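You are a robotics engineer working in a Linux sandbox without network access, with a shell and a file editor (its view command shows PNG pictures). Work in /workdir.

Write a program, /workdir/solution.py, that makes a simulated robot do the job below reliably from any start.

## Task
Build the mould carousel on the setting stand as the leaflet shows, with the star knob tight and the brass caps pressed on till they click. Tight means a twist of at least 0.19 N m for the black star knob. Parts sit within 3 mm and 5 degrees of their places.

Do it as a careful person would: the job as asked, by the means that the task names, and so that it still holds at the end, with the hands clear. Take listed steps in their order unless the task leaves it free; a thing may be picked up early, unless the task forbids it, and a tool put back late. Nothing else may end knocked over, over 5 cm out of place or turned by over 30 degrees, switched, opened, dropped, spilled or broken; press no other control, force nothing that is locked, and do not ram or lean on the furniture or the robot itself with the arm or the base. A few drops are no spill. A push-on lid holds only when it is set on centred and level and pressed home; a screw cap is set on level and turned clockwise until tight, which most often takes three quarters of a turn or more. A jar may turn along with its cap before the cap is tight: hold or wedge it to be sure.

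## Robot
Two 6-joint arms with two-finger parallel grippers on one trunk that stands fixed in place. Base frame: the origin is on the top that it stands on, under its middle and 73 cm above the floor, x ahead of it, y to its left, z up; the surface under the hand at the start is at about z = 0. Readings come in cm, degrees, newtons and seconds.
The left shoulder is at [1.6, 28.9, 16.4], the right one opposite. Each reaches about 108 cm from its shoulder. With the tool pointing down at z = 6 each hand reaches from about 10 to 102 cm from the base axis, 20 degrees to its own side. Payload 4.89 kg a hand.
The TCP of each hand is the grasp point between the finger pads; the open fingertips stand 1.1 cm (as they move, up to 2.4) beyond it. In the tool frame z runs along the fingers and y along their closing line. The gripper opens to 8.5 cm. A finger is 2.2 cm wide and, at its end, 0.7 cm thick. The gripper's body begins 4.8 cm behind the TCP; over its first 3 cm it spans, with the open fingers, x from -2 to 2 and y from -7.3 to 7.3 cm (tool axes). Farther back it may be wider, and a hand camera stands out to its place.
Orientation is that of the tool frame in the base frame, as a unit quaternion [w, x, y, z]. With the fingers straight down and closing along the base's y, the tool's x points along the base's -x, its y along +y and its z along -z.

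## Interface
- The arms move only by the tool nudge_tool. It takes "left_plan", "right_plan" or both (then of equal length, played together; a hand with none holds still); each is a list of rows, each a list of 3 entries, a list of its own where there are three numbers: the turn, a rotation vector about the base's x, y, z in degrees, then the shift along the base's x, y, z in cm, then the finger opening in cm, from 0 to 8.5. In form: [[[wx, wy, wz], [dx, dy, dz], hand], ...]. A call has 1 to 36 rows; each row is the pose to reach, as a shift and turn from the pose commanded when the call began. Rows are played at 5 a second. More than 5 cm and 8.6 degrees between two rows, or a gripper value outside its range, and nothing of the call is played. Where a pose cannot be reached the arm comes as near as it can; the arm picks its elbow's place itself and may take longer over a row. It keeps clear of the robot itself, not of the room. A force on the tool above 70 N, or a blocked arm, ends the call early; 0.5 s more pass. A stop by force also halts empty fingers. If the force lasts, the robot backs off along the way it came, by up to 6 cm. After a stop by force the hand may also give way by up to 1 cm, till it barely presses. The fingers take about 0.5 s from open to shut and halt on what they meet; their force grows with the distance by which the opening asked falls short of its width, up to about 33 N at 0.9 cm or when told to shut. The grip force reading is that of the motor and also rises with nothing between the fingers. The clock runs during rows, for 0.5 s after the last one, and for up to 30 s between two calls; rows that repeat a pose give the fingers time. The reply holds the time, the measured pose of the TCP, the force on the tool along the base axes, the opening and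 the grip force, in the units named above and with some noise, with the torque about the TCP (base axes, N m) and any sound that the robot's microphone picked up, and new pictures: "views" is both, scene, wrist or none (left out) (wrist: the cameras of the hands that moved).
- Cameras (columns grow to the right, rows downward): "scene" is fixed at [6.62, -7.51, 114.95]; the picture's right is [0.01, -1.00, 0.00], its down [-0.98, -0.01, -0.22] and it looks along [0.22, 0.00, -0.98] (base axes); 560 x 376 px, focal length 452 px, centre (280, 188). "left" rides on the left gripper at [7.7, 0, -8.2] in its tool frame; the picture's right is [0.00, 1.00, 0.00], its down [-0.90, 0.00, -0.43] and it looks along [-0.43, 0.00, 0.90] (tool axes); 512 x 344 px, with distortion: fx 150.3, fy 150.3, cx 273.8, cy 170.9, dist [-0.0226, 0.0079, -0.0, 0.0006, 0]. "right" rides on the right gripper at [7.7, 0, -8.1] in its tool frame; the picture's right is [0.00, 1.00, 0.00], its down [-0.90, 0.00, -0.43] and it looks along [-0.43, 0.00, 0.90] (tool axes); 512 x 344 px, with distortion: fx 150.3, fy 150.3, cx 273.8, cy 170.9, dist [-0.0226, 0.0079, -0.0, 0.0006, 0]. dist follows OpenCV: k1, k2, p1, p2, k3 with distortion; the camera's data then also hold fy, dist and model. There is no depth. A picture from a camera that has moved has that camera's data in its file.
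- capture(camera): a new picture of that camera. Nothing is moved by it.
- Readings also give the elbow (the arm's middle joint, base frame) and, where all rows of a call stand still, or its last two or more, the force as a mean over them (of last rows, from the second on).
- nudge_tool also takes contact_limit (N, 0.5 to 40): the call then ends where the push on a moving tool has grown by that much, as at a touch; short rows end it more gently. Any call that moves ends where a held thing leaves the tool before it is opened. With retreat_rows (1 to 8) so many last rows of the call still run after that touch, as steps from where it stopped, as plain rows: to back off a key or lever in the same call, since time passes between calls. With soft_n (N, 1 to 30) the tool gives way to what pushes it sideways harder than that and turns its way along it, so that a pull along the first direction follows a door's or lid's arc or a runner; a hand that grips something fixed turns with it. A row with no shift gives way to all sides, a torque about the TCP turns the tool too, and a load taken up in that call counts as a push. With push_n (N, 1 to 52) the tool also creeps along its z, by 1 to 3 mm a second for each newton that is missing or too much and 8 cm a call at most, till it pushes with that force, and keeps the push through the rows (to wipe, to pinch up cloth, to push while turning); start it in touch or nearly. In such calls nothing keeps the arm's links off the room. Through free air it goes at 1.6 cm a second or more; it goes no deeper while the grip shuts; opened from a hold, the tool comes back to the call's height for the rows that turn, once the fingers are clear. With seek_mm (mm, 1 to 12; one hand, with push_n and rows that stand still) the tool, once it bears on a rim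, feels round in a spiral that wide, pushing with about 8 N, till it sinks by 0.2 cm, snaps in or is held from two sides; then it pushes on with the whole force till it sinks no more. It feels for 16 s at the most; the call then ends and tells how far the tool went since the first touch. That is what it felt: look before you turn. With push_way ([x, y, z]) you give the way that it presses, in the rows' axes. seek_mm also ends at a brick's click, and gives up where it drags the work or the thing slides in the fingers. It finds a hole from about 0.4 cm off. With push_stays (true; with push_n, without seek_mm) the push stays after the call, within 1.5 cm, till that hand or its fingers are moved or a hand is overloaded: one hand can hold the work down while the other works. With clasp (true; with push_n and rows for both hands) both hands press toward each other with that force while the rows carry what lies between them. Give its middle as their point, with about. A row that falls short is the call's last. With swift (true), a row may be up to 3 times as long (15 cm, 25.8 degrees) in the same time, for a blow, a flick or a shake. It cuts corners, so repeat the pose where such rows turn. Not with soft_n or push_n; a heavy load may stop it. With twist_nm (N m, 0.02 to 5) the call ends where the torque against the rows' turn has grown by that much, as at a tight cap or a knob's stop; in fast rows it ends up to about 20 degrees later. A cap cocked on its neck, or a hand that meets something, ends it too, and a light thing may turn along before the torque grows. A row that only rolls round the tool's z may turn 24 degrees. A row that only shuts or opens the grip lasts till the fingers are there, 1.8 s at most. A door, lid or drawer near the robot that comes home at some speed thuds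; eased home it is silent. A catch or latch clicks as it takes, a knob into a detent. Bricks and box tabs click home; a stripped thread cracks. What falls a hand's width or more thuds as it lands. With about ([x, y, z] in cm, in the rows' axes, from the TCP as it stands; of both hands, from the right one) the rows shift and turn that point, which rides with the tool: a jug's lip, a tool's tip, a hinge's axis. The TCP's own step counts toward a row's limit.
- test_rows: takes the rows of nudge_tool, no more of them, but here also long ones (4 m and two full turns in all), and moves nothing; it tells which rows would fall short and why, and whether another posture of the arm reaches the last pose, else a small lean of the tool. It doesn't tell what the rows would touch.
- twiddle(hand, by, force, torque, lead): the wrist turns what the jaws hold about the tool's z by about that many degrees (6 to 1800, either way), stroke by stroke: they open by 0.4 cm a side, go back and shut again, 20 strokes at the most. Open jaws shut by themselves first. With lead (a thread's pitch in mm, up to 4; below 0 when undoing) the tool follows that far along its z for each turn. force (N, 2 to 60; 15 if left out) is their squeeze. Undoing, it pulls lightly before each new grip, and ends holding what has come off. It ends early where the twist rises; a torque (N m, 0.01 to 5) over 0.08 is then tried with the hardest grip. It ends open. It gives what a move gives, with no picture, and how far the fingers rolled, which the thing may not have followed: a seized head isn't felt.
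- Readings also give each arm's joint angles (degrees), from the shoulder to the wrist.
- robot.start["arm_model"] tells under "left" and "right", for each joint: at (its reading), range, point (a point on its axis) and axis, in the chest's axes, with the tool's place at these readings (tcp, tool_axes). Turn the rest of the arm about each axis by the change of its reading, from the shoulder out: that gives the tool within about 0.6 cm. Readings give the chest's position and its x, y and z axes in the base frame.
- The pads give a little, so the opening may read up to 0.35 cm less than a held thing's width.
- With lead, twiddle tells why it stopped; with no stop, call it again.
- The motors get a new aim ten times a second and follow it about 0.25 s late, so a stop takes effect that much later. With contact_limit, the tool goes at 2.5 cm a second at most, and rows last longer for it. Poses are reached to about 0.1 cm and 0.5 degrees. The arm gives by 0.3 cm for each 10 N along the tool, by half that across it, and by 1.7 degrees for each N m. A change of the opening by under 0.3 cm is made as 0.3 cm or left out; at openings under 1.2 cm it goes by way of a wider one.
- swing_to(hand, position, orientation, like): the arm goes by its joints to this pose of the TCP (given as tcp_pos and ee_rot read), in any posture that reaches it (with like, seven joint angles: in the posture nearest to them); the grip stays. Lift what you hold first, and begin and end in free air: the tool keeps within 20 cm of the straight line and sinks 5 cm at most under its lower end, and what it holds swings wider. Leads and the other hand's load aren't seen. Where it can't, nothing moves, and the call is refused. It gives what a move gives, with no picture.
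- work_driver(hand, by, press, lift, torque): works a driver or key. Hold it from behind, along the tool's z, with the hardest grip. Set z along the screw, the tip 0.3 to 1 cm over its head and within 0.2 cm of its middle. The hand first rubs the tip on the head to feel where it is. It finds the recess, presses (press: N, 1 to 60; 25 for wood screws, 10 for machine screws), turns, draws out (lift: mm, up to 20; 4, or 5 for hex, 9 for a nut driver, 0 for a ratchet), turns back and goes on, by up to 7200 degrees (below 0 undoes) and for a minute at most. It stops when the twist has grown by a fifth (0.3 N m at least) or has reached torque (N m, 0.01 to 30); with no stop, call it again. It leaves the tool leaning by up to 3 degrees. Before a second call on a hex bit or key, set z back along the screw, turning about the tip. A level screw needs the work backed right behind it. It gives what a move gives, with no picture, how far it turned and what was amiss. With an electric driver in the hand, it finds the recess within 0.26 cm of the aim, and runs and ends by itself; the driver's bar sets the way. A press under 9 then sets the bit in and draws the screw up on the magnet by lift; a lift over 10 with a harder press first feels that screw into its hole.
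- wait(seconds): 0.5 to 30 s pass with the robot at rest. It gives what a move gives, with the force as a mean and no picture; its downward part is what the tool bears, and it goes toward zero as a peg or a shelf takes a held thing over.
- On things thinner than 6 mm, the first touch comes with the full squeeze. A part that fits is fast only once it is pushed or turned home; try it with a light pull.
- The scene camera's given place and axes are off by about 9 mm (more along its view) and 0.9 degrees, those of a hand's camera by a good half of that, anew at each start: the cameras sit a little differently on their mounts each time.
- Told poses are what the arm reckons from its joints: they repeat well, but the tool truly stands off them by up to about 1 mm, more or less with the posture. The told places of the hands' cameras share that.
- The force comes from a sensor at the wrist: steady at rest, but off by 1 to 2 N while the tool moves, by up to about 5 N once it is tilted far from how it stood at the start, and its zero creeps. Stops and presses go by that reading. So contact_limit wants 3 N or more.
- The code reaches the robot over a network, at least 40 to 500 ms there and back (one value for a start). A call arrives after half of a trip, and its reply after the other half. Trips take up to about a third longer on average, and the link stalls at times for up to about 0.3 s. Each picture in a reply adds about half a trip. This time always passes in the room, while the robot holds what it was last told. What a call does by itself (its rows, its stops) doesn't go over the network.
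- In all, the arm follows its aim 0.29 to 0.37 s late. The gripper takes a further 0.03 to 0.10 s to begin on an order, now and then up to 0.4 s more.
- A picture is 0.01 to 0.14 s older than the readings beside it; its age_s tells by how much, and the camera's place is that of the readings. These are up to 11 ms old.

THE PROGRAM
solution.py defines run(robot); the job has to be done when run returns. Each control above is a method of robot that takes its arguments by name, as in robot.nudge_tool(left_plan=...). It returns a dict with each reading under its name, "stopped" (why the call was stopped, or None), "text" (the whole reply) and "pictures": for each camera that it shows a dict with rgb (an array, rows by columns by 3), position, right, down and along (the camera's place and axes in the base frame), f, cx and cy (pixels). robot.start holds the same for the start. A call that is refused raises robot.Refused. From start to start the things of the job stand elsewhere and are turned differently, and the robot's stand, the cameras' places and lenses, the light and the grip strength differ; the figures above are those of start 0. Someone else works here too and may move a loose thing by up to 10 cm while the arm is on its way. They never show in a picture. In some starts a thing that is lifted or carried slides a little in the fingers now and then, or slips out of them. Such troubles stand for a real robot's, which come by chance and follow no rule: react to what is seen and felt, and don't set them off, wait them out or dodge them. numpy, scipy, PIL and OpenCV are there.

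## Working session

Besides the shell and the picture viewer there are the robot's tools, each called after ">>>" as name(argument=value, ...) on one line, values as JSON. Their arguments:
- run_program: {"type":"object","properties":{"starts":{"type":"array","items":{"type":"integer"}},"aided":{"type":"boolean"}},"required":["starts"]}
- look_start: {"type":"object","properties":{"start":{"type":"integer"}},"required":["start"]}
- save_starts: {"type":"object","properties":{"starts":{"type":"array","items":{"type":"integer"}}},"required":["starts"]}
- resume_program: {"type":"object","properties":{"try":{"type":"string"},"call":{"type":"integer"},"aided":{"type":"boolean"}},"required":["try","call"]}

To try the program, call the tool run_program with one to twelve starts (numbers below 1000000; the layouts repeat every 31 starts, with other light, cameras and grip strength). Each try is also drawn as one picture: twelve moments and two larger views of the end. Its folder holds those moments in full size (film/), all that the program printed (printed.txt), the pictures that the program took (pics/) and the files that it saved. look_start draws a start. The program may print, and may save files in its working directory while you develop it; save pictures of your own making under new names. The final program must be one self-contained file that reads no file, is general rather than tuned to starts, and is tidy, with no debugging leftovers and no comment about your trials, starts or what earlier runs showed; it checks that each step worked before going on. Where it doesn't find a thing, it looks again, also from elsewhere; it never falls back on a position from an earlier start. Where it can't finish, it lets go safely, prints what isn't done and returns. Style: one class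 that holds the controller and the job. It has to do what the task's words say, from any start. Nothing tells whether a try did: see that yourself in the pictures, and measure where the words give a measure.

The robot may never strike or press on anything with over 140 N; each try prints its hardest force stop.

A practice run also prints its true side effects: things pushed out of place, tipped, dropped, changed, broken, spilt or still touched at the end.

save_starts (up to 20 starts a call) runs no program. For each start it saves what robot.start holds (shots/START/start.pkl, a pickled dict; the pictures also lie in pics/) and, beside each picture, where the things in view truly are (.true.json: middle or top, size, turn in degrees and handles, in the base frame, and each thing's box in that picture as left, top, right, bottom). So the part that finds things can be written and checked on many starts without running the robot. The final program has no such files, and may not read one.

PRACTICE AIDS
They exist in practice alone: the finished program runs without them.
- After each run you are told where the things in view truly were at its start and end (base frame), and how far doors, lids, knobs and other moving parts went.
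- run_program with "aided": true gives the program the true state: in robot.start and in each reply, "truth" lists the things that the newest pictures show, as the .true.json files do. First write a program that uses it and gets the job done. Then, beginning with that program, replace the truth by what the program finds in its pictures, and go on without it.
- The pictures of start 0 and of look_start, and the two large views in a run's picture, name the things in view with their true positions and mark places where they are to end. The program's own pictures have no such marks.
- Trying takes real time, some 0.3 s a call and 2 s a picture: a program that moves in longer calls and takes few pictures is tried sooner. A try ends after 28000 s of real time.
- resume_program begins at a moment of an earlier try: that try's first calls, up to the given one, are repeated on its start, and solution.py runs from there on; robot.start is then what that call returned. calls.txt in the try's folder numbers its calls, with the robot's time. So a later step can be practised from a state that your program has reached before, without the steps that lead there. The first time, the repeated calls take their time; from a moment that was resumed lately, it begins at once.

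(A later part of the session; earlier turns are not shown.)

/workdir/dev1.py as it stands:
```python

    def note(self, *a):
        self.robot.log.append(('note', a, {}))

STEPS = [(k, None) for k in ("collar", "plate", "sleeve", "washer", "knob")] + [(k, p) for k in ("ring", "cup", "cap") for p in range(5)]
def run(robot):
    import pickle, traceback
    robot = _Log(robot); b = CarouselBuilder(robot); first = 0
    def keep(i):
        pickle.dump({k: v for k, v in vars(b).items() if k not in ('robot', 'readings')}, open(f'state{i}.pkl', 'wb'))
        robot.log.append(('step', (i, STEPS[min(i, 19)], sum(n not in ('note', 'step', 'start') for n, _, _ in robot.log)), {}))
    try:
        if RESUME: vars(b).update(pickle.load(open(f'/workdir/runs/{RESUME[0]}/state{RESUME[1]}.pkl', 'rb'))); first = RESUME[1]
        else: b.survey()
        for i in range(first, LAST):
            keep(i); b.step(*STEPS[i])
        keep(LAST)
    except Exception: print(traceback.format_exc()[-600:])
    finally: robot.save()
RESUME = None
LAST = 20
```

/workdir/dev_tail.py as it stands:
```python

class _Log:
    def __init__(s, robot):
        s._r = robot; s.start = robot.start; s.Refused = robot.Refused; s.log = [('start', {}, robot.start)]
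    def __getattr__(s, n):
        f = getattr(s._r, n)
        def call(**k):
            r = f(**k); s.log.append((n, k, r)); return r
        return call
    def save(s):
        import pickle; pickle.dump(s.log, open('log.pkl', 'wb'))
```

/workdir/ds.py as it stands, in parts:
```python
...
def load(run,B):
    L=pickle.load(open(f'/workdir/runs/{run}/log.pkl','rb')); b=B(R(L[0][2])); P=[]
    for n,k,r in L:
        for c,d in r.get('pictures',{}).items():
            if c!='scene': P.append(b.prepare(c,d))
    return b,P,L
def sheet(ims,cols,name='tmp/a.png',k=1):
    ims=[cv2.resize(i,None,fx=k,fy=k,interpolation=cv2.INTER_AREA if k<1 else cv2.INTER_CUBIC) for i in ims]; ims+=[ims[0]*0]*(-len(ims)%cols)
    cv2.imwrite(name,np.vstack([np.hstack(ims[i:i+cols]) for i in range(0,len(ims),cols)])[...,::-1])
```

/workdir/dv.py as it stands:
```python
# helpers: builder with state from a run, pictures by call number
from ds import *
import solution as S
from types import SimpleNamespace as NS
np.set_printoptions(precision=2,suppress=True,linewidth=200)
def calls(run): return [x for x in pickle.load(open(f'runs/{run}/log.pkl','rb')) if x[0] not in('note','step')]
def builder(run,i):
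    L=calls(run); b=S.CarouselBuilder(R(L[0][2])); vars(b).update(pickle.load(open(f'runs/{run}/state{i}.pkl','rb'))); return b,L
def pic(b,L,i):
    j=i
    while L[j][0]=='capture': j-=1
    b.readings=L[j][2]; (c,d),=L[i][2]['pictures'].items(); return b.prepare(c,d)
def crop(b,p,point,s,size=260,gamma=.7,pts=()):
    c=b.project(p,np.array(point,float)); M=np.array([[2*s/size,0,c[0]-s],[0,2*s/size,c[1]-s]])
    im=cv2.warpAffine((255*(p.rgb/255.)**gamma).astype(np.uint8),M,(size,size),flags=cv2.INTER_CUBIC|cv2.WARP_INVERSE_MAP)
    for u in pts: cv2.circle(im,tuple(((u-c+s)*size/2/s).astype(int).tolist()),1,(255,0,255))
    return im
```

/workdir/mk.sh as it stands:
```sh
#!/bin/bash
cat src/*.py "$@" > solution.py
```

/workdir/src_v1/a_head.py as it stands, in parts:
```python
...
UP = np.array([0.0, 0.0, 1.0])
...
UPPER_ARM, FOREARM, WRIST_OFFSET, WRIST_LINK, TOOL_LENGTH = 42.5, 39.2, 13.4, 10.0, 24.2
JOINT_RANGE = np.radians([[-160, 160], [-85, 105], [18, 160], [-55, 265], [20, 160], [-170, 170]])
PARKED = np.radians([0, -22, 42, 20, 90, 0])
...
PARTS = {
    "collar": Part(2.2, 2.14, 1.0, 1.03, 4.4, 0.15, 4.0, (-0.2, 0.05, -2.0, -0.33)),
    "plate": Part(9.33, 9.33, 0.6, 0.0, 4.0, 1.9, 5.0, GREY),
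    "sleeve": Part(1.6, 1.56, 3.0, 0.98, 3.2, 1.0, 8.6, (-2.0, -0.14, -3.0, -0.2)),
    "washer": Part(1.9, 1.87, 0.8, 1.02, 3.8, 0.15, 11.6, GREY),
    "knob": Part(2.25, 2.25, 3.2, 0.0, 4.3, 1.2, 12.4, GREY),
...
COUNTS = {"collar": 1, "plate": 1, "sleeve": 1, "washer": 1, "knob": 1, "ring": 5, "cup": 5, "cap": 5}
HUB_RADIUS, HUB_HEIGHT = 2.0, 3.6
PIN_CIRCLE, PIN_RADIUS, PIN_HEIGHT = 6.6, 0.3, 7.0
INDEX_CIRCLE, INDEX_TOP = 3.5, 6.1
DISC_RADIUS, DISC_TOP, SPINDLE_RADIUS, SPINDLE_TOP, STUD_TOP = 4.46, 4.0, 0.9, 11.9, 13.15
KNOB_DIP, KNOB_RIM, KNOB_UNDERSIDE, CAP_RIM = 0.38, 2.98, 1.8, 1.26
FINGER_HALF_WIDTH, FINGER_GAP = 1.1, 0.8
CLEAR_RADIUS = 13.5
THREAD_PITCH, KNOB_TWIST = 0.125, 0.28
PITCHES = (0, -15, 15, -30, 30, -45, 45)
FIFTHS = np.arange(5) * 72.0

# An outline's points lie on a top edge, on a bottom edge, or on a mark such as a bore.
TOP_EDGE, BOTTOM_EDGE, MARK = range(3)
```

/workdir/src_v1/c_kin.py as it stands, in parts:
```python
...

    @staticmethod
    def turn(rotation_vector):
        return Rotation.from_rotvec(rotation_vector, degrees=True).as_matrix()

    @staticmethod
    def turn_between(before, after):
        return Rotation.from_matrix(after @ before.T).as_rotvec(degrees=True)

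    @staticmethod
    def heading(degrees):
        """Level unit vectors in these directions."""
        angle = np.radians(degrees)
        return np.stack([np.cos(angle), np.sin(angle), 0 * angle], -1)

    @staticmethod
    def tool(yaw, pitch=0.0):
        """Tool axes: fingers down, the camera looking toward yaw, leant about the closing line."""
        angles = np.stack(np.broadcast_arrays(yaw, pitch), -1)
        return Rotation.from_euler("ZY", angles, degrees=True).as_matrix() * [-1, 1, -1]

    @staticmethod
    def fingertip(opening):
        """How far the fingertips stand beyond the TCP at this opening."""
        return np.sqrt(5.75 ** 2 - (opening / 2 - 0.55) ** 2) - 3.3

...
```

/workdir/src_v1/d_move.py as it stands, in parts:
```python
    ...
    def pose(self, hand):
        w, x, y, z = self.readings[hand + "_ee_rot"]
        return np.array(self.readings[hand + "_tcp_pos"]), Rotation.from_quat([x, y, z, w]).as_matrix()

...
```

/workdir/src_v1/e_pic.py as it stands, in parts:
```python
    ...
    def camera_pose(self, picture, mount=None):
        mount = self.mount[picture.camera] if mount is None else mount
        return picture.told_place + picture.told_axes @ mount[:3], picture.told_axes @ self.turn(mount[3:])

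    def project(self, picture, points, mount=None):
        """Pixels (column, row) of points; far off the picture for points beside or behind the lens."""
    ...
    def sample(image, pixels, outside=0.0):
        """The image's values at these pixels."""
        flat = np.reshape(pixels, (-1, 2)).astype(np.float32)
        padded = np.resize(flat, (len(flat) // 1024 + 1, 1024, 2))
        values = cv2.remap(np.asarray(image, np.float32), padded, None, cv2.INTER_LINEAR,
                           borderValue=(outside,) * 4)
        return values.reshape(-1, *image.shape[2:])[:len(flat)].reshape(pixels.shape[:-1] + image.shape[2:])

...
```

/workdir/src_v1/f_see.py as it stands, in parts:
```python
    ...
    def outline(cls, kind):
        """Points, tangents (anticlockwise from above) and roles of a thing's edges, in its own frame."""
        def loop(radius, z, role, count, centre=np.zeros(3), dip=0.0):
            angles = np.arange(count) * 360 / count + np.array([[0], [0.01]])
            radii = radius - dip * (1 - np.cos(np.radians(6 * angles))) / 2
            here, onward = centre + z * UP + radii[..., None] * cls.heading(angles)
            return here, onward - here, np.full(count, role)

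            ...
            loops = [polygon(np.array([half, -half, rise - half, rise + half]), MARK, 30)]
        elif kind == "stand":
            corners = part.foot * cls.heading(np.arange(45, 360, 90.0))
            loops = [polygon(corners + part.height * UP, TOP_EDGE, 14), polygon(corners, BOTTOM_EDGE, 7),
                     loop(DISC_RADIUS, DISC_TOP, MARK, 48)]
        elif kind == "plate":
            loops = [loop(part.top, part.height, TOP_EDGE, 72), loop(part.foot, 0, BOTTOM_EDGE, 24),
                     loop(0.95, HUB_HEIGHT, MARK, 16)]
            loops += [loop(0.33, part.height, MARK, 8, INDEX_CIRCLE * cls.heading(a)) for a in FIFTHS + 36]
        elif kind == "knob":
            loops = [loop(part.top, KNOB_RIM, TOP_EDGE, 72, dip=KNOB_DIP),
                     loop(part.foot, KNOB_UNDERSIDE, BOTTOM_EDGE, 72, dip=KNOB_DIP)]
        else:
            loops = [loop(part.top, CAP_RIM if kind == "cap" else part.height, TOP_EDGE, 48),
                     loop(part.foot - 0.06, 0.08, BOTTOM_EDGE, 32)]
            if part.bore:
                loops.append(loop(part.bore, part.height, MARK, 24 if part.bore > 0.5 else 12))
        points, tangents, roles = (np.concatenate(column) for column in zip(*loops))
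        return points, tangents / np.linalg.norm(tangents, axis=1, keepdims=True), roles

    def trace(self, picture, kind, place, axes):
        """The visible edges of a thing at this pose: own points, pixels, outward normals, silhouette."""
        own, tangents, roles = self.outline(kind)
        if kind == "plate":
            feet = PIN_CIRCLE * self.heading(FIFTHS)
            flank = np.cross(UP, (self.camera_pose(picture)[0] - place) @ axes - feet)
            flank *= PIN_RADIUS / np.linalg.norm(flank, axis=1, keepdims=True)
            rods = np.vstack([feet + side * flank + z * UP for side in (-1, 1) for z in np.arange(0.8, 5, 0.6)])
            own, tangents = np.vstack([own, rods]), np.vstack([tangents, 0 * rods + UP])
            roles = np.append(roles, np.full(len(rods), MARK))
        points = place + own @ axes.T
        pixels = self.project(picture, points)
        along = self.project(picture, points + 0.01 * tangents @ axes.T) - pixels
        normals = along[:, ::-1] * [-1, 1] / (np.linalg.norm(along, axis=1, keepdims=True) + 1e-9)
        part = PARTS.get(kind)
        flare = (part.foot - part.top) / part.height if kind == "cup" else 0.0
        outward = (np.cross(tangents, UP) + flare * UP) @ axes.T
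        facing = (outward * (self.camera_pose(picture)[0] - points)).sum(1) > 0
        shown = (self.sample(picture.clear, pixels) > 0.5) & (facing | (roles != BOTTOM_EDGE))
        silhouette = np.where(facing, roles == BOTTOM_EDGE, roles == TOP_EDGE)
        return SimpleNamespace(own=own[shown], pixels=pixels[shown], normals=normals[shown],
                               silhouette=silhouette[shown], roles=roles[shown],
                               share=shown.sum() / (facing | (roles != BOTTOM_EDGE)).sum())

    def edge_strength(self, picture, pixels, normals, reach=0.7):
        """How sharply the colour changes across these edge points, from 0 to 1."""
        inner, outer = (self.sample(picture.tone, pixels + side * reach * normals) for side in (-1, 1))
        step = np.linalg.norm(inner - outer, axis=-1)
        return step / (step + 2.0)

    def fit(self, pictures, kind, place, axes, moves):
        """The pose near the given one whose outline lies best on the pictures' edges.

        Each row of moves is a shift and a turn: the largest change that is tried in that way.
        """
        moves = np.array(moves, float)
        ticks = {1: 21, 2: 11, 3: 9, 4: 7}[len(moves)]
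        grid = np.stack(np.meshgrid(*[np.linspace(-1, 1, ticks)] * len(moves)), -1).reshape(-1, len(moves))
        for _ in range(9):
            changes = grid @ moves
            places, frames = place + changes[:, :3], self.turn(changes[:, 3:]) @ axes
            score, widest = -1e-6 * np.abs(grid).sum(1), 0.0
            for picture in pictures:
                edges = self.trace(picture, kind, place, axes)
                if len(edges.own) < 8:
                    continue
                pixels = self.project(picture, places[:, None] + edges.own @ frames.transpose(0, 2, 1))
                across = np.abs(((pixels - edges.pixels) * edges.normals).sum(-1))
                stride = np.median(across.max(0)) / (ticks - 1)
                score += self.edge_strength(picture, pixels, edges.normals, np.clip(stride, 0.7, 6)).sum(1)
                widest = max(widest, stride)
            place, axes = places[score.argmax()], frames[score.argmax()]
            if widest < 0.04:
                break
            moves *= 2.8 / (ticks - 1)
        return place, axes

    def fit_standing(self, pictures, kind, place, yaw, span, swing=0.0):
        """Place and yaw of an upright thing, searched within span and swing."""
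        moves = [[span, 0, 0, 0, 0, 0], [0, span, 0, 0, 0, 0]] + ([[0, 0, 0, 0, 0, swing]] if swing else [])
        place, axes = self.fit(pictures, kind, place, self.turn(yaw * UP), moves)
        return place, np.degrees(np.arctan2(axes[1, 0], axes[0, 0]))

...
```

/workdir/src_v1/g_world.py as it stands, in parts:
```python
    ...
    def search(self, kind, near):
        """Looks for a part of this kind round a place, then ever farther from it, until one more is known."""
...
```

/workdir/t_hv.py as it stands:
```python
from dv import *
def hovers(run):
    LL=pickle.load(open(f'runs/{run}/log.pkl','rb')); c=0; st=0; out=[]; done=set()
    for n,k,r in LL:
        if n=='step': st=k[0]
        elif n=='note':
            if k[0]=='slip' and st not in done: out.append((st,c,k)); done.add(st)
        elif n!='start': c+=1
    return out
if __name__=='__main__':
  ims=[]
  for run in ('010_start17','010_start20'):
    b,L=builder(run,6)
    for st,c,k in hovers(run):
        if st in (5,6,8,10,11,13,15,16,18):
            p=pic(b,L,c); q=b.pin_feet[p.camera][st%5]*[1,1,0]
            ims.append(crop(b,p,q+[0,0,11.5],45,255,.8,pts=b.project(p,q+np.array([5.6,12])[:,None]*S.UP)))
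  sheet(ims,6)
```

View /workdir/tmp/a.png

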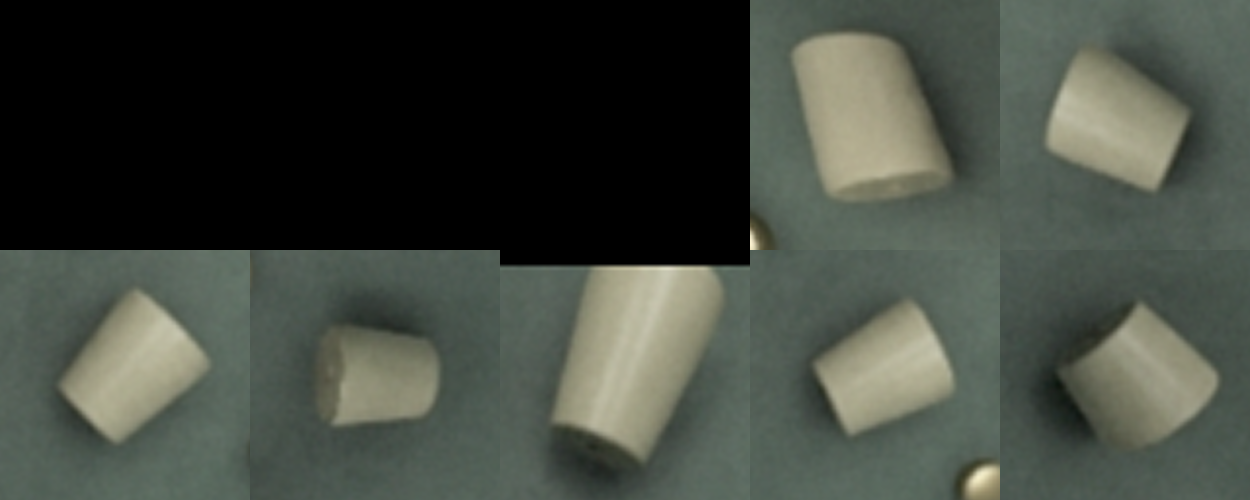

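```bash
cd /workdir && python - <<'EOF'
import re
def sub(f,a,b,n=1):
    s=open(f).read(); assert s.count(a)>=1,(f,a); assert n==0 or s.count(a)==n,(f,a,s.count(a)); open(f,'w').write(s.replace(a,b))
h='src/a_head.py'
sub(h,"JOINT_RANGE = np.radians([[-160, 160], [-85, 105], [18, 160], [-55, 265], [20, 160], [-170, 170]])",
      "JOINT_RANGE = np.radians([[-167, 167], [-85, 105], [18, 161], [-55, 265], [20, 160], [-170, 170]])")
sub(h,'''HUB_RADIUS, HUB_HEIGHT''','''
# How a fallen part may lie. For each tilt: the height of its foot's middle, and of the fingertips that take it.
FALLEN = {"sleeve": {90: (1.6, 0.3)}, "cup": {95.5: (2.29, 0.8), 180: (4.6, 2.2)},
          "cap": {90: (1.3, 0.15), 180: (1.4, 0.25)}, "knob": {90: (2.0, 0.6), 180: (3.2, 0.2)}}
HUB_RADIUS, HUB_HEIGHT''')
sub(h,"KNOB_DIP, KNOB_RIM, KNOB_UNDERSIDE, CAP_RIM = 0.38, 2.98, 1.8, 1.26","KNOB_DIP, KNOB_RIM, KNOB_UNDERSIDE, KNOB_HUB, CAP_RIM = 0.38, 2.98, 1.8, 1.3, 1.26")
sub(h,"PITCHES = (0, -15, 15, -30, 30, -45, 45)","PITCHES, TURNING_PITCHES = (0, -15, 15, -30, 30, -45, 45, 60), np.arange(-35, 66, 5)")
sub(h,'''# An outline's points lie on a top edge, on a bottom edge, or on a mark such as a bore.
TOP_EDGE, BOTTOM_EDGE, MARK = range(3)''','''# An outline's points lie on the top edge, the bottom edge, a mark on either face (such as a bore), or a flank.
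TOP_EDGE, BOTTOM_EDGE, MARK, UNDER_MARK, FLANK = range(5)''')
k='src/c_kin.py'
sub(k,'''    @staticmethod
    def tool(yaw, pitch=0.0):
        """Tool axes: fingers down, the camera looking toward yaw, leant about the closing line."""
        angles = np.stack(np.broadcast_arrays(yaw, pitch), -1)
        return Rotation.from_euler("ZY", angles, degrees=True).as_matrix() * [-1, 1, -1]
''','''    @staticmethod
    def frame(yaw, tilt=0.0):
        """Axes that are tilted about y and then turned about the vertical."""
        return Rotation.from_euler("ZY", np.stack(np.broadcast_arrays(yaw, tilt), -1), degrees=True).as_matrix()

    @staticmethod
    def yaw_of(axes):
        return np.degrees(np.arctan2(-axes[0, 1], axes[1, 1]))

    @classmethod
    def tool(cls, yaw, pitch=0.0):
        """Tool axes: fingers down, the camera looking toward yaw, leant about the closing line."""
        return cls.frame(yaw, pitch) * [-1, 1, -1]

    @staticmethod
    def posture(kind, tilt):
        """The heights of a part's foot, and of the fingertips that take it, when it rests at this tilt."""
        return FALLEN[kind][tilt] if tilt else (0.0, PARTS[kind].hold)

    @classmethod
    def middle(cls, thing):
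        """The spot on the table under the middle of a thing."""
        return (thing.place + PARTS[thing.kind].height / 2 * cls.frame(thing.yaw, thing.tilt)[:, 2]) * [1, 1, 0]
''')
f='src/f_see.py'
sub(f,'''                     loop(part.foot, KNOB_UNDERSIDE, BOTTOM_EDGE, 72, dip=KNOB_DIP)]''','''                     loop(part.foot, KNOB_UNDERSIDE, BOTTOM_EDGE, 72, dip=KNOB_DIP),
                     loop(KNOB_HUB, 0, UNDER_MARK, 24), loop(STUD_RADIUS, 0, UNDER_MARK, 12)]''')
sub(f,'''                     loop(part.foot - 0.06, 0.08, BOTTOM_EDGE, 32)]''','''                     loop(part.foot - 0.06, 0.08, BOTTOM_EDGE, 32), loop(part.bore or PIN_RADIUS, 0, UNDER_MARK, 12)]''')
sub(h,"DISC_RADIUS, DISC_TOP, SPINDLE_RADIUS, SPINDLE_TOP, STUD_TOP = 4.46, 4.0, 0.9, 11.9, 13.15","DISC_RADIUS, DISC_TOP, SPINDLE_RADIUS, SPINDLE_TOP, STUD_RADIUS, STUD_TOP = 4.46, 4.0, 0.9, 11.9, 0.4, 13.15")
s=open(f).read()
a=s.index("    def trace("); b=s.index("    def edge_strength")
s=s[:a]+'''    def flanks(self, kind, eye):
        """Points and tangents of the lines that bound a thing's round sides, as seen from eye in its own frame."""
        part = PARTS.get(kind)
        if kind == "plate":
            rods = [(foot, PIN_RADIUS, 0.0, np.arange(0.8, 5, 0.6)) for foot in PIN_CIRCLE * self.heading(FIFTHS)]
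        elif kind in ("sleeve", "cup", "cap"):
            rods = [(np.zeros(3), part.foot, self.flare(kind), np.arange(0.25, part.height - 0.2, 0.3))]
        else:
            rods = []
        points, tangents = [np.empty((0, 3))], [np.empty((0, 3))]
        for foot, radius, flare, heights in rods:
            x, y, z = eye - foot
            cosine = (radius - flare * z) / max(np.hypot(x, y), 1e-6)
            for side in (-1, 1) if abs(cosine) < 1 else ():
                outward = self.heading(np.degrees(np.arctan2(y, x) + side * np.arccos(cosine)))
                points.append(foot + radius * outward + heights[:, None] * (UP - flare * outward))
                tangents.append(np.tile(UP - flare * outward, (len(heights), 1)))
        return np.vstack(points), np.vstack(tangents)

    @staticmethod
    def flare(kind):
        return (PARTS[kind].foot - PARTS[kind].top) / PARTS[kind].height if kind == "cup" else 0.0

    def visible_edges(self, kind, eye):
        """Points, tangents, roles and silhouette flags of the edges that face an eye, in the thing's own frame."""
        if kind == "carousel":
            pieces = [self.visible_edges("plate", eye)]
            for thing in self.fitted:
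                if thing.pin is not None:
                    offset = (PIN_CIRCLE * self.heading(FIFTHS[thing.pin])
                              + (PARTS[thing.kind].seat - PARTS["plate"].seat) * UP)
                    points, *rest = self.visible_edges(thing.kind, eye - offset)
                    pieces.append((points + offset, *rest))
            return [np.concatenate(column) for column in zip(*pieces)]
        points, tangents, roles = self.outline(kind)
        side = ((np.cross(tangents, UP) + self.flare(kind) * UP) * (eye - points)).sum(1) > 0
        face = (eye[2] > points[:, 2]) == np.isin(roles, (TOP_EDGE, MARK))
        rim = np.isin(roles, (TOP_EDGE, BOTTOM_EDGE))
        shown = face | (side & rim) | (kind == "leaflet")
        flank_points, flank_tangents = self.flanks(kind, eye)
        count = len(flank_points)
        return (np.vstack([points[shown], flank_points]), np.vstack([tangents[shown], flank_tangents]),
                np.append(roles[shown], np.full(count, FLANK)),
                np.append((rim & (face != side))[shown], np.full(count, kind != "plate")))

    def trace(self, picture, kind, place, axes):
        """The edges that a picture can show of a thing at this pose: own points, pixels, outward normals."""
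        own, tangents, roles, silhouette = self.visible_edges(kind, (self.camera_pose(picture)[0] - place) @ axes)
        points = place + own @ axes.T
        pixels = self.project(picture, points)
        along = self.project(picture, points + 0.01 * tangents @ axes.T) - pixels
        normals = along[:, ::-1] * [-1, 1] / (np.linalg.norm(along, axis=1, keepdims=True) + 1e-9)
        normals *= np.sign((normals * (pixels - self.project(picture, points.mean(0)))).sum(1, keepdims=True))
        shown = self.sample(picture.clear, pixels) > 0.5
        return SimpleNamespace(own=own[shown], pixels=pixels[shown], normals=normals[shown],
                               silhouette=silhouette[shown], roles=roles[shown], share=shown.mean())

'''+s[b:]
s=s.replace('''    def fit_standing(self, pictures, kind, place, yaw, span, swing=0.0):
        """Place and yaw of an upright thing, searched within span and swing."""''','''    def fit_resting(self, pictures, kind, place, yaw, span, swing=0.0, tilt=0.0):
        """Place and yaw of a thing at this tilt, searched within span and swing."""''')
s=s.replace('''        place, axes = self.fit(pictures, kind, place, self.turn(yaw * UP), moves)
        return place, np.degrees(np.arctan2(axes[1, 0], axes[0, 0]))''','''        place, axes = self.fit(pictures, kind, place, self.frame(yaw, tilt), moves)
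        return place, self.yaw_of(axes)''')
open(f,'w').write(s)
for n in ('f_see','g_world','h_pick','i_fit'):
    p=f'src/{n}.py'; s=open(p).read().replace('fit_standing','fit_resting'); open(p,'w').write(s)
EOF
./mk.sh dev1.py dev_tail.py && cat > t_aim.py <<'EOF'
from t_hv import *
import time
E=[]
for run in ('010_start17','010_start20','010_start0','010_start13'):
    LL=pickle.load(open(f'runs/{run}/log.pkl','rb')); L=calls(run)
    notes={}; st=0
    for n,k,r in LL:
        if n=='step': st=k[0]
        elif n=='note': notes.setdefault(st,[]).append(k)
    for st,c,k in hovers(run):
        if st<5: continue
        try: b,_=builder(run,st+1)
        except Exception: continue
        b.fitted=b.fitted[:-1]; p=pic(b,L,c); h=p.camera
        P=b.pin_feet[h]; centre=P.mean(0); yaw=np.degrees(np.arctan2(*(P[0]-centre)[1::-1]))
        tcp,ax=b.pose(h); kind=k[1]; foot=tcp+ax@k[3]+ax[:,1]*k[4]
        e=b.trace(p,kind,foot,np.eye(3)); m=(~p.clear).astype(np.uint8)
        part=S.PARTS[kind]; pts=np.vstack([foot+(part.foot+.15)*b.heading(np.arange(0,360,20.))+z*S.UP for z in(0,part.height)])
        cv2.fillConvexPoly(m,cv2.convexHull(b.project(p,pts).astype(np.int32)),1); p.clear=m==0
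        t=time.time(); pl,y=b.fit_resting([p],'carousel',centre,yaw,.25,3.5); t=time.time()-t
        new=pl+6.6*b.heading(y+72*(st%5)); d=(new-P[st%5])[:2]-(ax[:,1]*k[4])[:2]
        N=[]
        for x in notes[st]:
            if x[0]=='SETBACK' and 'slide' in x[1]: break
            if x[0] in('down','seek'): N.append(x)
        rad=(P[st%5]-centre)/6.6
        print(run[9:],st,kind,h[0],'cam_out %.1f'%(ax[:,0]@rad),'ctr',(pl-centre)[:2],'dyaw %.1f'%((y-yaw+180)%360-180),'corr',d,'aside %.2f'%k[4],*[f'{x[0][0]}{x[1]}' for x in N[:3]])
EOF
python t_aim.py
```

```text
17 5 ring r cam_out -0.8 ctr [-0.   -0.01] dyaw 0.4 corr [-0.06  0.12] aside -0.10 d[-0.01 -0.04  6.24] s[-0.14  0.2  -0.07]
17 6 ring r cam_out 0.8 ctr [-0.05 -0.  ] dyaw 2.8 corr [-0.32  0.12] aside -0.04 d[0.03 0.05 6.25] s[-0.02  0.08  5.66] s[-0.15  0.12  5.67]
17 7 ring r cam_out 0.9 ctr [ 0.01 -0.01] dyaw 2.1 corr [-0.13 -0.17] aside -0.03 d[-0.04  0.02  6.35] s[-0.15  0.03  0.24]
17 8 ring r cam_out 1.0 ctr [0.01 0.06] dyaw 1.8 corr [ 0.1  -0.08] aside -0.04 d[-0.02  0.04  0.02]
17 9 ring r cam_out 0.7 ctr [ 0.   -0.03] dyaw 1.0 corr [0.11 0.01] aside -0.02 d[ 0.03 -0.01  0.02]
17 10 cup r cam_out -0.8 ctr [ 0.   -0.03] dyaw 0.3 corr [-0.03  0.06] aside -0.07 d[ 0.01  0.1  -0.  ]
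17 11 cup r cam_out -0.9 ctr [0.02 0.02] dyaw 0.1 corr [-0.04  0.07] aside -0.06 d[0.   0.04 0.01]
17 12 cup r cam_out 0.9 ctr [-0.    0.05] dyaw 0.5 corr [-0.05 -0.06] aside 0.06 d[-0.04  0.07 -0.  ]
17 13 cup l cam_out 0.8 ctr [-0.03 -0.02] dyaw 0.2 corr [-0.01 -0.  ] aside -0.04 d[-0.04 -0.07  0.02]
17 14 cup l cam_out -0.9 ctr [-0.01  0.01] dyaw 0.2 corr [0.04 0.06] aside -0.05 d[-0.01  0.05  4.01] s[0.02 0.09 0.01]
17 15 cap l cam_out -0.8 ctr [-0.01  0.04] dyaw 0.5 corr [-0.01  0.09] aside 0.01 d[-0.04  0.06  0.13]
17 16 cap l cam_out 0.8 ctr [-0.08  0.1 ] dyaw 0.2 corr [-0.14  0.1 ] aside 0.04 d[-0.06  0.    0.01]
17 17 cap l cam_out 1.0 ctr [-0.11  0.05] dyaw 0.1 corr [-0.1   0.07] aside -0.04 d[0.03 0.01 0.8 ] s[-0.11  0.02  0.02]
17 18 cap r cam_out 1.0 ctr [-0.07 -0.01] dyaw 0.3 corr [-0.07 -0.01] aside -0.03 d[ 0.01 -0.04  0.14]
17 19 cap l cam_out -0.9 ctr [0.01 0.03] dyaw 0.1 corr [0.03 0.04] aside -0.01 d[0.05 0.06 0.01]
20 5 ring r cam_out -0.7 ctr [-0.02  0.06] dyaw 1.3 corr [0.13 0.12] aside -0.02 d[0.01 0.06 2.87] s[ 0.11  0.2  -0.07]
20 6 ring r cam_out -0.7 ctr [-0.01  0.05] dyaw 1.4 corr [-0.02  0.21] aside 0.01 d[0.05 0.03 6.31] s[0.08 0.33 5.53] s[-0.05  0.24  5.48]
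20 7 ring r cam_out 0.7 ctr [ 0. -0.] dyaw 2.5 corr [-0.28  0.09] aside 0.00 d[0.01 0.08 6.36] s[-0.27  0.1  -0.11]
20 8 ring r cam_out 1.0 ctr [-0.04 -0.03] dyaw 2.0 corr [-0.14 -0.11] aside -0.12 d[ 0.02 -0.05  6.36] s[-0.1   0.11 -0.1 ]
20 9 ring r cam_out 0.9 ctr [0.03 0.06] dyaw 0.3 corr [0.05 0.04] aside -0.01 d[ 0.02 -0.   -0.  ]
20 10 cup r cam_out -0.8 ctr [-0.01  0.02] dyaw 1.2 corr [0.08 0.02] aside 0.06 d[ 0.04 -0.01  5.37] s[-0.17  0.09  0.02]
20 11 cup r cam_out -0.9 ctr [-0.01 -0.  ] dyaw -0.1 corr [-0.04 -0.09] aside 0.07 d[-0.03  0.04 -0.04]
20 12 cup r cam_out -0.8 ctr [0.01 0.01] dyaw -0.2 corr [ 0.05 -0.03] aside 0.04 d[0.05 0.01 5.44] s[-0.09  0.2  -0.06]
20 13 cup r cam_out 1.0 ctr [-0.02  0.05] dyaw 0.9 corr [-0.1  -0.06] aside 0.04 d[-0.03  0.04 -0.01]
20 14 cup r cam_out 1.0 ctr [-0.07  0.02] dyaw 0.3 corr [-0.04 -0.06] aside 0.05 d[ 0.03 -0.02  0.02]
20 15 cap r cam_out -0.8 ctr [-0.03  0.03] dyaw 1.4 corr [0.1  0.05] aside 0.03 d[ 0.08 -0.01  0.62] s[0.27 0.2  0.11]
20 16 cap r cam_out -0.9 ctr [-0.04  0.07] dyaw 2.8 corr [0.02 0.52] aside -0.13 d[ 0.11 -0.07  0.83] s[-0.11  0.36 -0.25]
20 17 cap r cam_out -0.8 ctr [-0.05  0.07] dyaw 1.9 corr [-0.25  0.13] aside 0.01 d[ 0.05 -0.03  0.87] s[-0.29  0.32 -0.06]
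20 18 cap r cam_out 1.0 ctr [-0.04  0.06] dyaw 2.1 corr [-0.19 -0.15] aside 0.02 d[-0.06 -0.02  0.15]
20 19 cap r cam_out -0.9 ctr [0.01 0.06] dyaw 1.7 corr [ 0.11 -0.05] aside 0.05 d[ 0.04 -0.07  0.38]
0 5 ring l cam_out -0.7 ctr [ 0.   -0.02] dyaw 0.1 corr [-0.01 -0.02] aside 0.02 d[-0.01 -0.03 -0.01]
0 6 ring l cam_out 0.8 ctr [ 0.02 -0.01] dyaw -0.6 corr [ 0.08 -0.03] aside 0.00 d[0.05 0.02 0.03]
0 7 ring l cam_out 1.0 ctr [0.02 0.02] dyaw -0.2 corr [0.01 0.01] aside 0.03 d[0.02 0.02 6.19] s[-0.09  0.02 -0.03]
0 8 ring l cam_out 0.9 ctr [0.   0.01] dyaw 0.6 corr [ 0.04 -0.03] aside -0.02 d[-0.02 -0.05  0.03]
0 9 ring l cam_out -0.7 ctr [0.02 0.04] dyaw 0.8 corr [0.08 0.02] aside 0.05 d[-0.03 -0.01 -0.  ]
0 10 cup r cam_out -0.8 ctr [-0.   -0.04] dyaw 0.2 corr [-0.05  0.04] aside -0.07 d[ 0.01 -0.03 -0.  ]
0 11 cup r cam_out -0.9 ctr [0.04 0.02] dyaw 0.0 corr [ 0.1  -0.04] aside 0.09 d[ 0.11  0.04 -0.14]
0 12 cup l cam_out 1.0 ctr [0.01 0.05] dyaw -0.3 corr [0.01 0.06] aside 0.03 d[-0.01 -0.05 -0.01]
0 13 cup r cam_out 1.0 ctr [-0.02 -0.05] dyaw 1.1 corr [ 0.07 -0.17] aside 0.02 d[ 0.02 -0.06 -0.01]
13 5 ring r cam_out -0.7 ctr [0.01 0.04] dyaw 0.2 corr [0.01 0.01] aside 0.05 d[0.03 0.05 6.11] s[ 0.11  0.19 -0.05]
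13 6 ring r cam_out -0.7 ctr [-0.03  0.06] dyaw 1.1 corr [0.03 0.24] aside -0.08 d[ 0.07 -0.02  6.38] s[ 0.04  0.2  -0.03]
13 7 ring l cam_out 0.7 ctr [-0.    0.02] dyaw 1.8 corr [-0.13  0.12] aside -0.07 d[-0.09  0.04 -0.01]
13 8 ring r cam_out 0.9 ctr [0.07 0.01] dyaw 0.7 corr [ 0.01 -0.13] aside 0.08 d[ 0.07 -0.    0.01]
```

```bash
cd /workdir && cat > t_aim.py <<'EOF'
from t_hv import *
import time
E=[]
for run in ('010_start17','010_start20','010_start0','010_start13'):
    LL=pickle.load(open(f'runs/{run}/log.pkl','rb')); L=calls(run)
    for st,c,k in hovers(run):
        if st<5: continue
        try: b,_=builder(run,st+1)
        except Exception: continue
        b.fitted=b.fitted[:-1]; p=pic(b,L,c); h=p.camera
        P=b.pin_feet[h]; centre=P.mean(0); yaw=np.degrees(np.arctan2(*(P[0]-centre)[1::-1]))
        nom=yaw+(b.stand.index+36-yaw+36)%72-36
        tcp,ax=b.pose(h); kind=k[1]; foot=tcp+ax@k[3]+ax[:,1]*k[4]
        def f(c0,y0,sp,sw):
            pl,y=b.fit_resting([p],'carousel',c0,y0,sp,sw); return (pl+6.6*b.heading(y+72*(st%5)))[:2],(y-nom+180)%360-180
        c0=b.spindle[h]*[1,1,0]+5*S.UP
        A,ya=f(c0,nom,.25,4.5)
        m=(~p.clear).astype(np.uint8)
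        part=S.PARTS[kind]; pts=np.vstack([foot+(part.foot+.15)*b.heading(np.arange(0,360,20.))+z*S.UP for z in(0,part.height)])
        cv2.fillConvexPoly(m,cv2.convexHull(b.project(p,pts).astype(np.int32)),1); p.clear=m==0
        B,yb=f(centre,yaw,.25,3.5); C,yc=f(c0,nom,.25,4.5)
        E.append((np.linalg.norm(A-B),np.linalg.norm(C-B),yaw-nom,ya,yb,yc))
    print(run,np.round(np.array(E).T,2),sep='\n'); E=[]
EOF
python t_aim.py
```

```text
010_start17
[[ 0.03  0.16  0.02  0.03  0.07  0.    0.01  0.01  0.04  0.01  0.01  0.01  0.01  0.01  0.  ]
 [ 0.02  0.01  0.01  0.    0.01  0.    0.01  0.    0.    0.01  0.01  0.01  0.01  0.01  0.  ]
 [-3.03 -3.03 -3.03 -3.03 -3.03 -3.03 -3.03 -3.03 -2.65 -2.65 -2.65 -2.65 -2.65 -3.03 -2.65]
 [-2.68  1.38 -1.03 -1.38 -2.25 -2.73 -2.85 -2.6  -2.69 -2.51 -2.2  -2.39 -2.55 -2.64 -2.51]
 [-2.62 -0.21 -0.97 -1.25 -2.   -2.73 -2.93 -2.5  -2.41 -2.49 -2.15 -2.41 -2.54 -2.76 -2.5 ]
 [-2.64 -0.26 -0.93 -1.31 -2.04 -2.73 -2.94 -2.55 -2.43 -2.46 -2.2  -2.39 -2.55 -2.64 -2.51]]
010_start20
[[ 0.13  0.01  0.15  0.    0.01  0.01  0.    0.01  0.02  0.    0.    0.    0.01  0.    0.01]
 [ 0.18  0.    0.1   0.03  0.01  0.01  0.    0.01  0.    0.01  0.    0.    0.01  0.    0.01]
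 [-2.19 -2.19 -2.19 -2.19 -2.19 -2.19 -2.19 -2.19 -2.19 -2.19 -2.19 -2.19 -2.19 -2.19 -2.19]
 [-1.95 -0.74  1.42 -0.24 -1.95 -0.99 -2.34 -2.34 -1.38 -1.95 -0.82  0.64 -0.3  -0.1  -0.53]
 [-0.94 -0.74  0.36 -0.15 -1.88 -0.97 -2.32 -2.39 -1.28 -1.92 -0.83  0.64 -0.29 -0.06 -0.48]
 [-2.3  -0.74  1.31  0.7  -1.95 -0.99 -2.34 -2.34 -1.31 -1.95 -0.82  0.64 -0.3  -0.1  -0.53]]
010_start0
[[ 0.01  0.13  0.04  0.    0.05  0.    0.    0.01  0.01]
 [ 0.    0.01  0.01  0.01  0.    0.    0.    0.    0.01]
 [-0.47 -0.47 -0.47 -0.47 -0.47 -0.81 -0.81 -0.47 -0.81]
 [-0.39  0.3  -0.83  0.14  0.16 -0.53 -0.78 -0.79  0.39]
 [-0.36 -1.03 -0.63  0.14  0.34 -0.58 -0.77 -0.73  0.3 ]
 [-0.39 -0.92 -0.64  0.17  0.35 -0.53 -0.77 -0.78  0.3 ]]
010_start13
[[ 0.05  0.01  0.01  0.  ]
 [ 0.    0.01  0.01  0.01]
 [-1.88 -1.88 -2.   -1.88]
 [-2.34 -0.77 -0.26 -1.21]
 [-1.64 -0.8  -0.21 -1.23]
 [-1.65 -0.77 -0.18 -1.26]]
```

```bash
cd /workdir && cat > t_aim2.py <<'EOF'
from t_hv import *
ims=[]
for run,sts in (('010_start20',(5,7,8)),('010_start17',(6,)),('010_start0',(6,)),('010_start13',(5,))):
    L=calls(run)
    for st,c,k in hovers(run):
        if st not in sts: continue
        b,_=builder(run,st); p=pic(b,L,c); h=p.camera
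        P=b.pin_feet[h]; centre=P.mean(0)
        ims.append(crop(b,p,centre+[0,0,2],85,430,.8))
sheet(ims,3)
EOF
python t_aim2.py
```

```text
Traceback (most recent call last):
  File "/workdir/t_aim2.py", line 8, in <module>
    P=b.pin_feet[h]; centre=P.mean(0)
      ~~~~~~~~~~^^^
KeyError: 'right'
```

View /workdir/tmp/a.png

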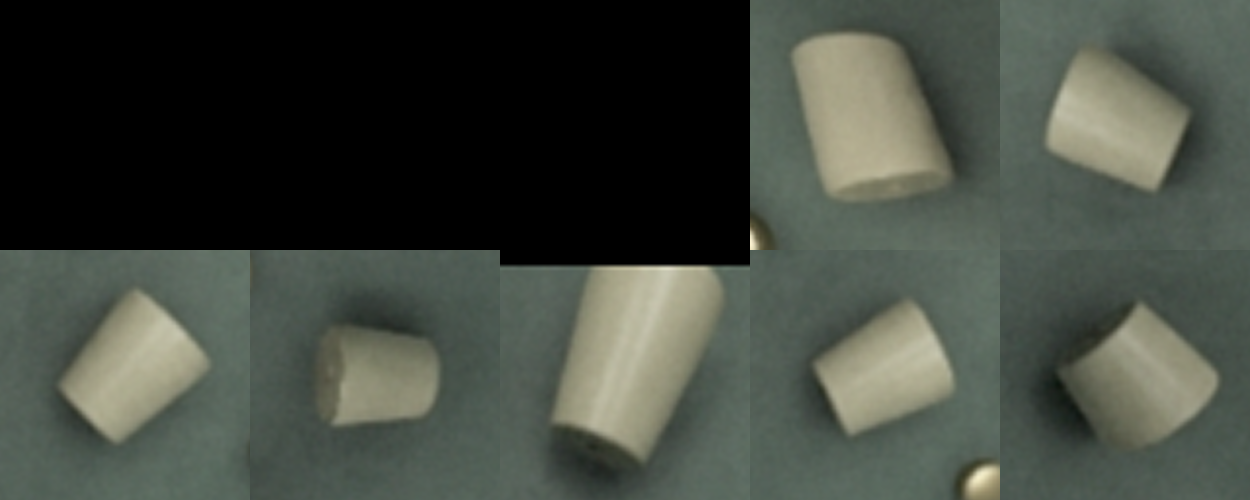

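```bash
cd /workdir && sed -i 's/b,_=builder(run,st);/b,_=builder(run,st+1);/' t_aim2.py && python t_aim2.py
```

```text
(no output)
```

View /workdir/tmp/a.png

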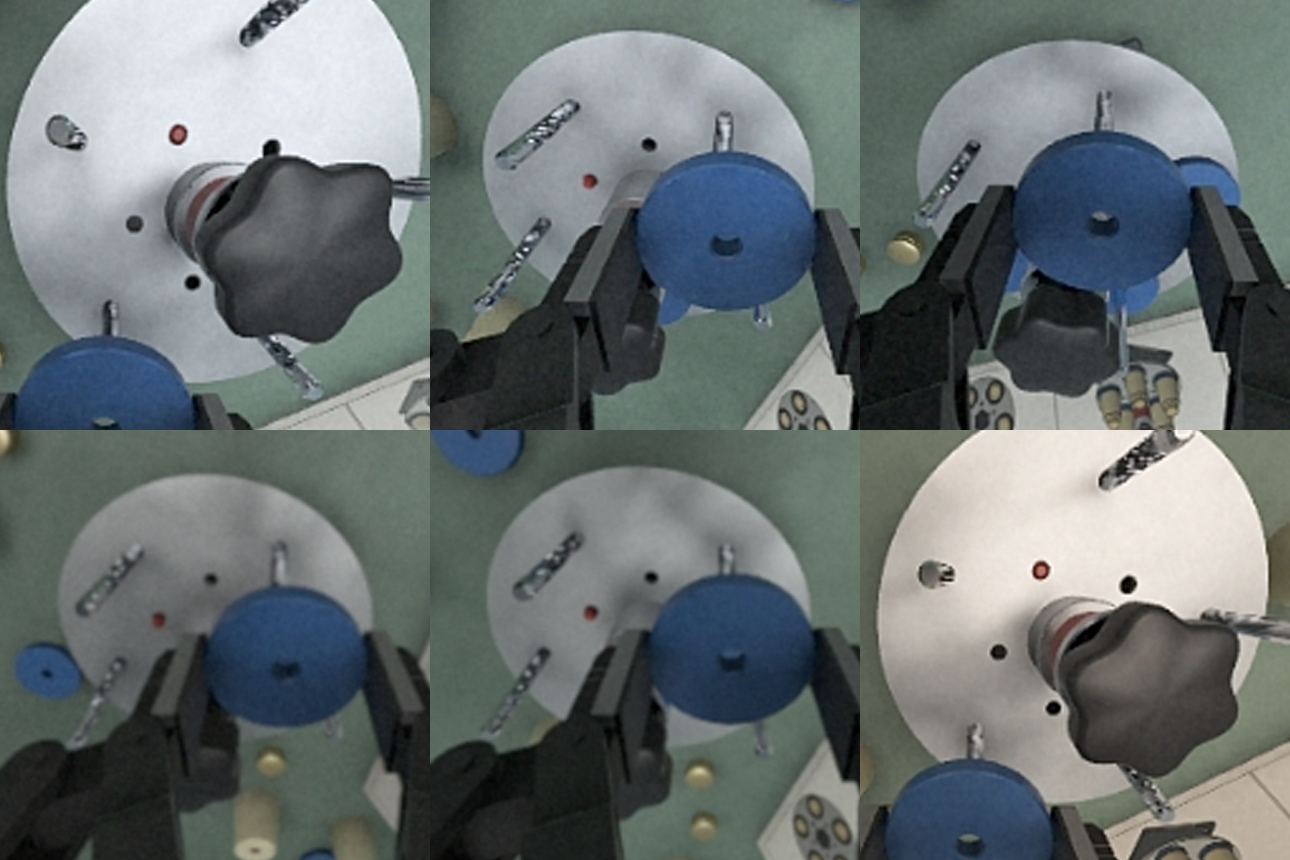

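```bash
cd /workdir && cat > ed.py <<'EOF'
def sub(f,a,b,n=1):
    f='/workdir/src/'+f+'.py' if '/' not in f and '.' not in f else f
    s=open(f).read(); assert s.count(a)>=1,(f,a); assert n==0 or s.count(a)==n,(f,a,s.count(a)); open(f,'w').write(s.replace(a,b))
def swap(f,name,new):
    """replace method `name` (with decorators) by new text"""
    import re
    f='/workdir/src/'+f+'.py'; s=open(f).read()
    m=re.search(r'(    @\w+\n)*    def '+name+r'\(.*?(?=\n\n    (?:@|def |# ---)|\Z)',s,re.S); assert m,name
    end='\n' if m.end()==len(s) else ''
    s=s[:m.start()]+new.strip('\n')+end+s[m.end():] if new else s[:m.start()].rstrip('\n')+end+s[m.end():]
    open(f,'w').write(s)
EOF
python - <<'EOF'
from ed import *
sub('a_head','''# An outline's points lie on the top edge, the bottom edge, a mark on either face (such as a bore), or a flank.
TOP_EDGE, BOTTOM_EDGE, MARK, UNDER_MARK, FLANK = range(5)''','''# An outline's points lie on the top edge, the bottom edge, a mark on either face (such as a bore), a flank,
# or just beside a mottled pin, where the picture should show no edge.
TOP_EDGE, BOTTOM_EDGE, MARK, UNDER_MARK, FLANK, BESIDE = range(6)''')
swap('f_see','flanks','''
    def flanks(self, foot, radius, flare, heights, eye):
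        """Points and tangents of the two lines that bound an upright cone or rod, as seen from eye."""
        x, y, z = eye - foot
        cosine = (radius - flare * z) / max(np.hypot(x, y), 1e-6)
        sides = [-1, 1] if abs(cosine) < 1 else []
        angles = np.arctan2(y, x) + np.repeat(sides, len(heights)) * np.arccos(np.clip(cosine, -1, 1))
        outward = self.heading(np.degrees(angles))
        tangents = UP - flare * outward
        return foot + radius * outward + np.tile(heights, len(sides))[:, None] * tangents, tangents
''')
swap('f_see','flare','')
swap('f_see','visible_edges','''
    def visible_edges(self, kind, eye):
        """Points, tangents, roles and silhouette flags of the edges that face an eye, in the thing's own frame."""
        if kind == "carousel":
            pieces = [self.visible_edges("plate", eye)]
            for thing in self.fitted:
                if thing.pin is not None:
                    offset = (PIN_CIRCLE * self.heading(FIFTHS[thing.pin])
                              + (PARTS[thing.kind].seat - PARTS["plate"].seat) * UP)
                    points, *rest = self.visible_edges(thing.kind, eye - offset)
                    pieces.append((points + offset, *rest))
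            return [np.concatenate(column) for column in zip(*pieces)]
        part = PARTS.get(kind)
        flare = (part.foot - part.top) / part.height if kind == "cup" else 0.0
        points, tangents, roles = self.outline(kind)
        side = ((np.cross(tangents, UP) + flare * UP) * (eye - points)).sum(1) > 0
        face = (eye[2] > points[:, 2]) == np.isin(roles, (TOP_EDGE, MARK))
        rim = np.isin(roles, (TOP_EDGE, BOTTOM_EDGE))
        shown = face | (side & rim) | (kind == "leaflet")
        pieces = [(points[shown], tangents[shown], roles[shown], (rim & (face != side))[shown])]
        rods = []
        if kind == "plate":
            rods = [(foot, PIN_RADIUS + gap, np.arange(0.8, 5, 0.6), role)
                    for foot in PIN_CIRCLE * self.heading(FIFTHS) for gap, role in ((0, FLANK), (GAP, BESIDE))]
        elif kind in ("sleeve", "cup", "cap"):
            rods = [(np.zeros(3), part.foot, np.arange(0.25, part.height - 0.2, 0.3), FLANK)]
        for foot, radius, heights, role in rods:
            points, tangents = self.flanks(foot, radius, flare, heights, eye)
            pieces.append((points, tangents, np.full(len(points), role), np.full(len(points), kind != "plate")))
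        return [np.concatenate(column) for column in zip(*pieces)]
''')
sub('f_see','''                score += self.edge_strength(picture, pixels, edges.normals, np.clip(stride, 0.7, 6)).sum(1)''','''                strength = self.edge_strength(picture, pixels, edges.normals, np.clip(stride, 0.7, 6))
                score += strength @ np.where(edges.roles == BESIDE, -1, 1)''')
sub('f_see',"MARK, 8, INDEX_CIRCLE","MARK, 16, INDEX_CIRCLE")
sub('a_head',"CLEAR_RADIUS = 13.5","CLEAR_RADIUS = 13.5\nGAP = 0.2")
EOF
./mk.sh dev1.py dev_tail.py && cat > t_aim.py <<'EOF'
from t_hv import *
for run in ('010_start17','010_start20','010_start0','010_start13'):
    L=calls(run); E=[]
    for st,c,k in hovers(run):
        if st<5 or st>10: continue
        try: b,_=builder(run,st+1)
        except Exception: continue
        b.fitted=b.fitted[:-1]; p=pic(b,L,c); h=p.camera
        P=b.pin_feet[h]; centre=P.mean(0); yaw=np.degrees(np.arctan2(*(P[0]-centre)[1::-1]))
        nom=yaw+(b.stand.index+36-yaw+36)%72-36
        tcp,ax=b.pose(h); kind=k[1]; foot=tcp+ax@k[3]+ax[:,1]*k[4]
        def f(c0,y0,sp,sw):
            pl,y=b.fit_resting([p],'carousel',c0,y0,sp,sw); return (y-nom+180)%360-180
        c0=b.spindle[h]*[1,1,0]+5*S.UP; row=[]
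        for mask in (0,1):
          if mask:
            m=(~p.clear).astype(np.uint8)
            part=S.PARTS[kind]; pts=np.vstack([foot+(part.foot+.15)*b.heading(np.arange(0,360,20.))+z*S.UP for z in(0,part.height)])
            cv2.fillConvexPoly(m,cv2.convexHull(b.project(p,pts).astype(np.int32)),1); p.clear=m==0
          for S.GAP in (.15,.22): row+=[f(c0,nom+d,.25,4.5) for d in (-1.3,0,1.4)]
        print(run[9:],st,'%.1f'%(yaw-nom),np.round(row,1))
EOF
python t_aim.py
```

```text
17 5 -3.0 [-1.2 -1.2 -1.2 -2.3 -2.4 -2.4 -1.3 -1.3 -1.3 -2.3 -2.3 -2.3]
17 6 -3.0 [ 0.1  0.1  1.1 -0.  -0.  -0.  -3.8 -3.5 -3.5 -3.9 -4.  -4. ]
17 7 -3.0 [ 2.5  3.   2.5  2.6  2.6  2.5 -1.  -3.8 -0.9 -1.  -1.  -1. ]
17 8 -3.0 [ 0.1  0.1  0.1 -0.1 -0.9 -0.2  0.2  0.2  0.2 -0.1 -0.  -0. ]
17 9 -3.0 [-1.6 -1.6 -1.6 -1.6 -1.8 -1.8 -1.9 -1.9 -1.8 -1.9 -1.9 -1.9]
17 10 -3.0 [-2.8 -2.7 -2.8 -2.7 -2.7 -2.7 -2.7 -2.7 -2.8 -2.7 -2.7 -2.8]
20 5 -2.2 [-0.6 -0.5 -2.7 -1.8 -1.8 -1.8 -0.3 -0.1 -0.1 -1.3 -1.2 -1.2]
20 6 -2.2 [ 0.9 -1.7 -1.7 -1.2 -1.2 -1.2  0.9  0.9  0.9 -1.2 -1.2 -1.2]
20 7 -2.2 [-1.6 -1.5 -1.6 -1.8  2.5 -1.7 -1.7 -1.7 -1.7 -1.6  2.4 -1.8]
20 8 -2.2 [-0.5 -0.5 -0.5 -0.6 -0.5 -0.6  1.1  1.1  1.   0.6  0.6  0.7]
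20 9 -2.2 [-1.7 -1.8 -1.9 -1.9 -2.  -2.  -1.8 -1.9 -1.9 -1.9 -2.  -2. ]
20 10 -2.2 [-1.3 -1.3 -1.2 -0.9 -0.8 -0.8 -1.3 -1.3 -1.3 -1.  -1.  -1. ]
0 5 -0.5 [ 0.7  0.6  0.7 -0.3 -0.3 -0.2  0.5  0.7  0.5 -0.3 -0.3 -0.3]
0 6 -0.5 [-3.8 -3.8 -3.8  0.3  0.3  0.2 -3.7 -3.8 -3.8 -0.6 -3.2 -0.8]
0 7 -0.5 [-0.6 -0.5 -0.5 -0.5 -0.5 -0.8 -0.4 -0.4 -0.5 -0.6 -0.6 -0.5]
0 8 -0.5 [0.2 0.2 0.7 0.6 0.7 0.7 0.3 0.5 0.3 0.4 0.4 0.5]
0 9 -0.5 [0.4 0.4 0.4 0.1 0.1 0.1 0.4 0.3 0.4 0.3 0.4 0.4]
0 10 -0.8 [-0.2 -0.2 -0.2  0.  -0.  -0.  -0.2 -0.2 -0.2  0.  -0.  -0.1]
13 5 -1.9 [-2.7  0.2 -2.7 -1.7 -1.7 -1.7 -2.7 -2.7  0.1 -1.7 -1.7 -1.7]
13 6 -1.9 [-0.7 -0.7 -0.7 -0.8 -1.  -1.  -0.7 -0.6 -0.7 -0.8 -1.  -1. ]
13 7 -2.0 [-2.9 -2.8 -2.9  0.4  0.4  0.4 -2.8 -2.9 -2.9 -3.1 -3.1  0. ]
13 8 -1.9 [-1.1 -1.1 -1.2 -1.2 -1.2 -1.1 -1.1 -1.2 -1.2 -1.4 -1.4 -1.4]
```

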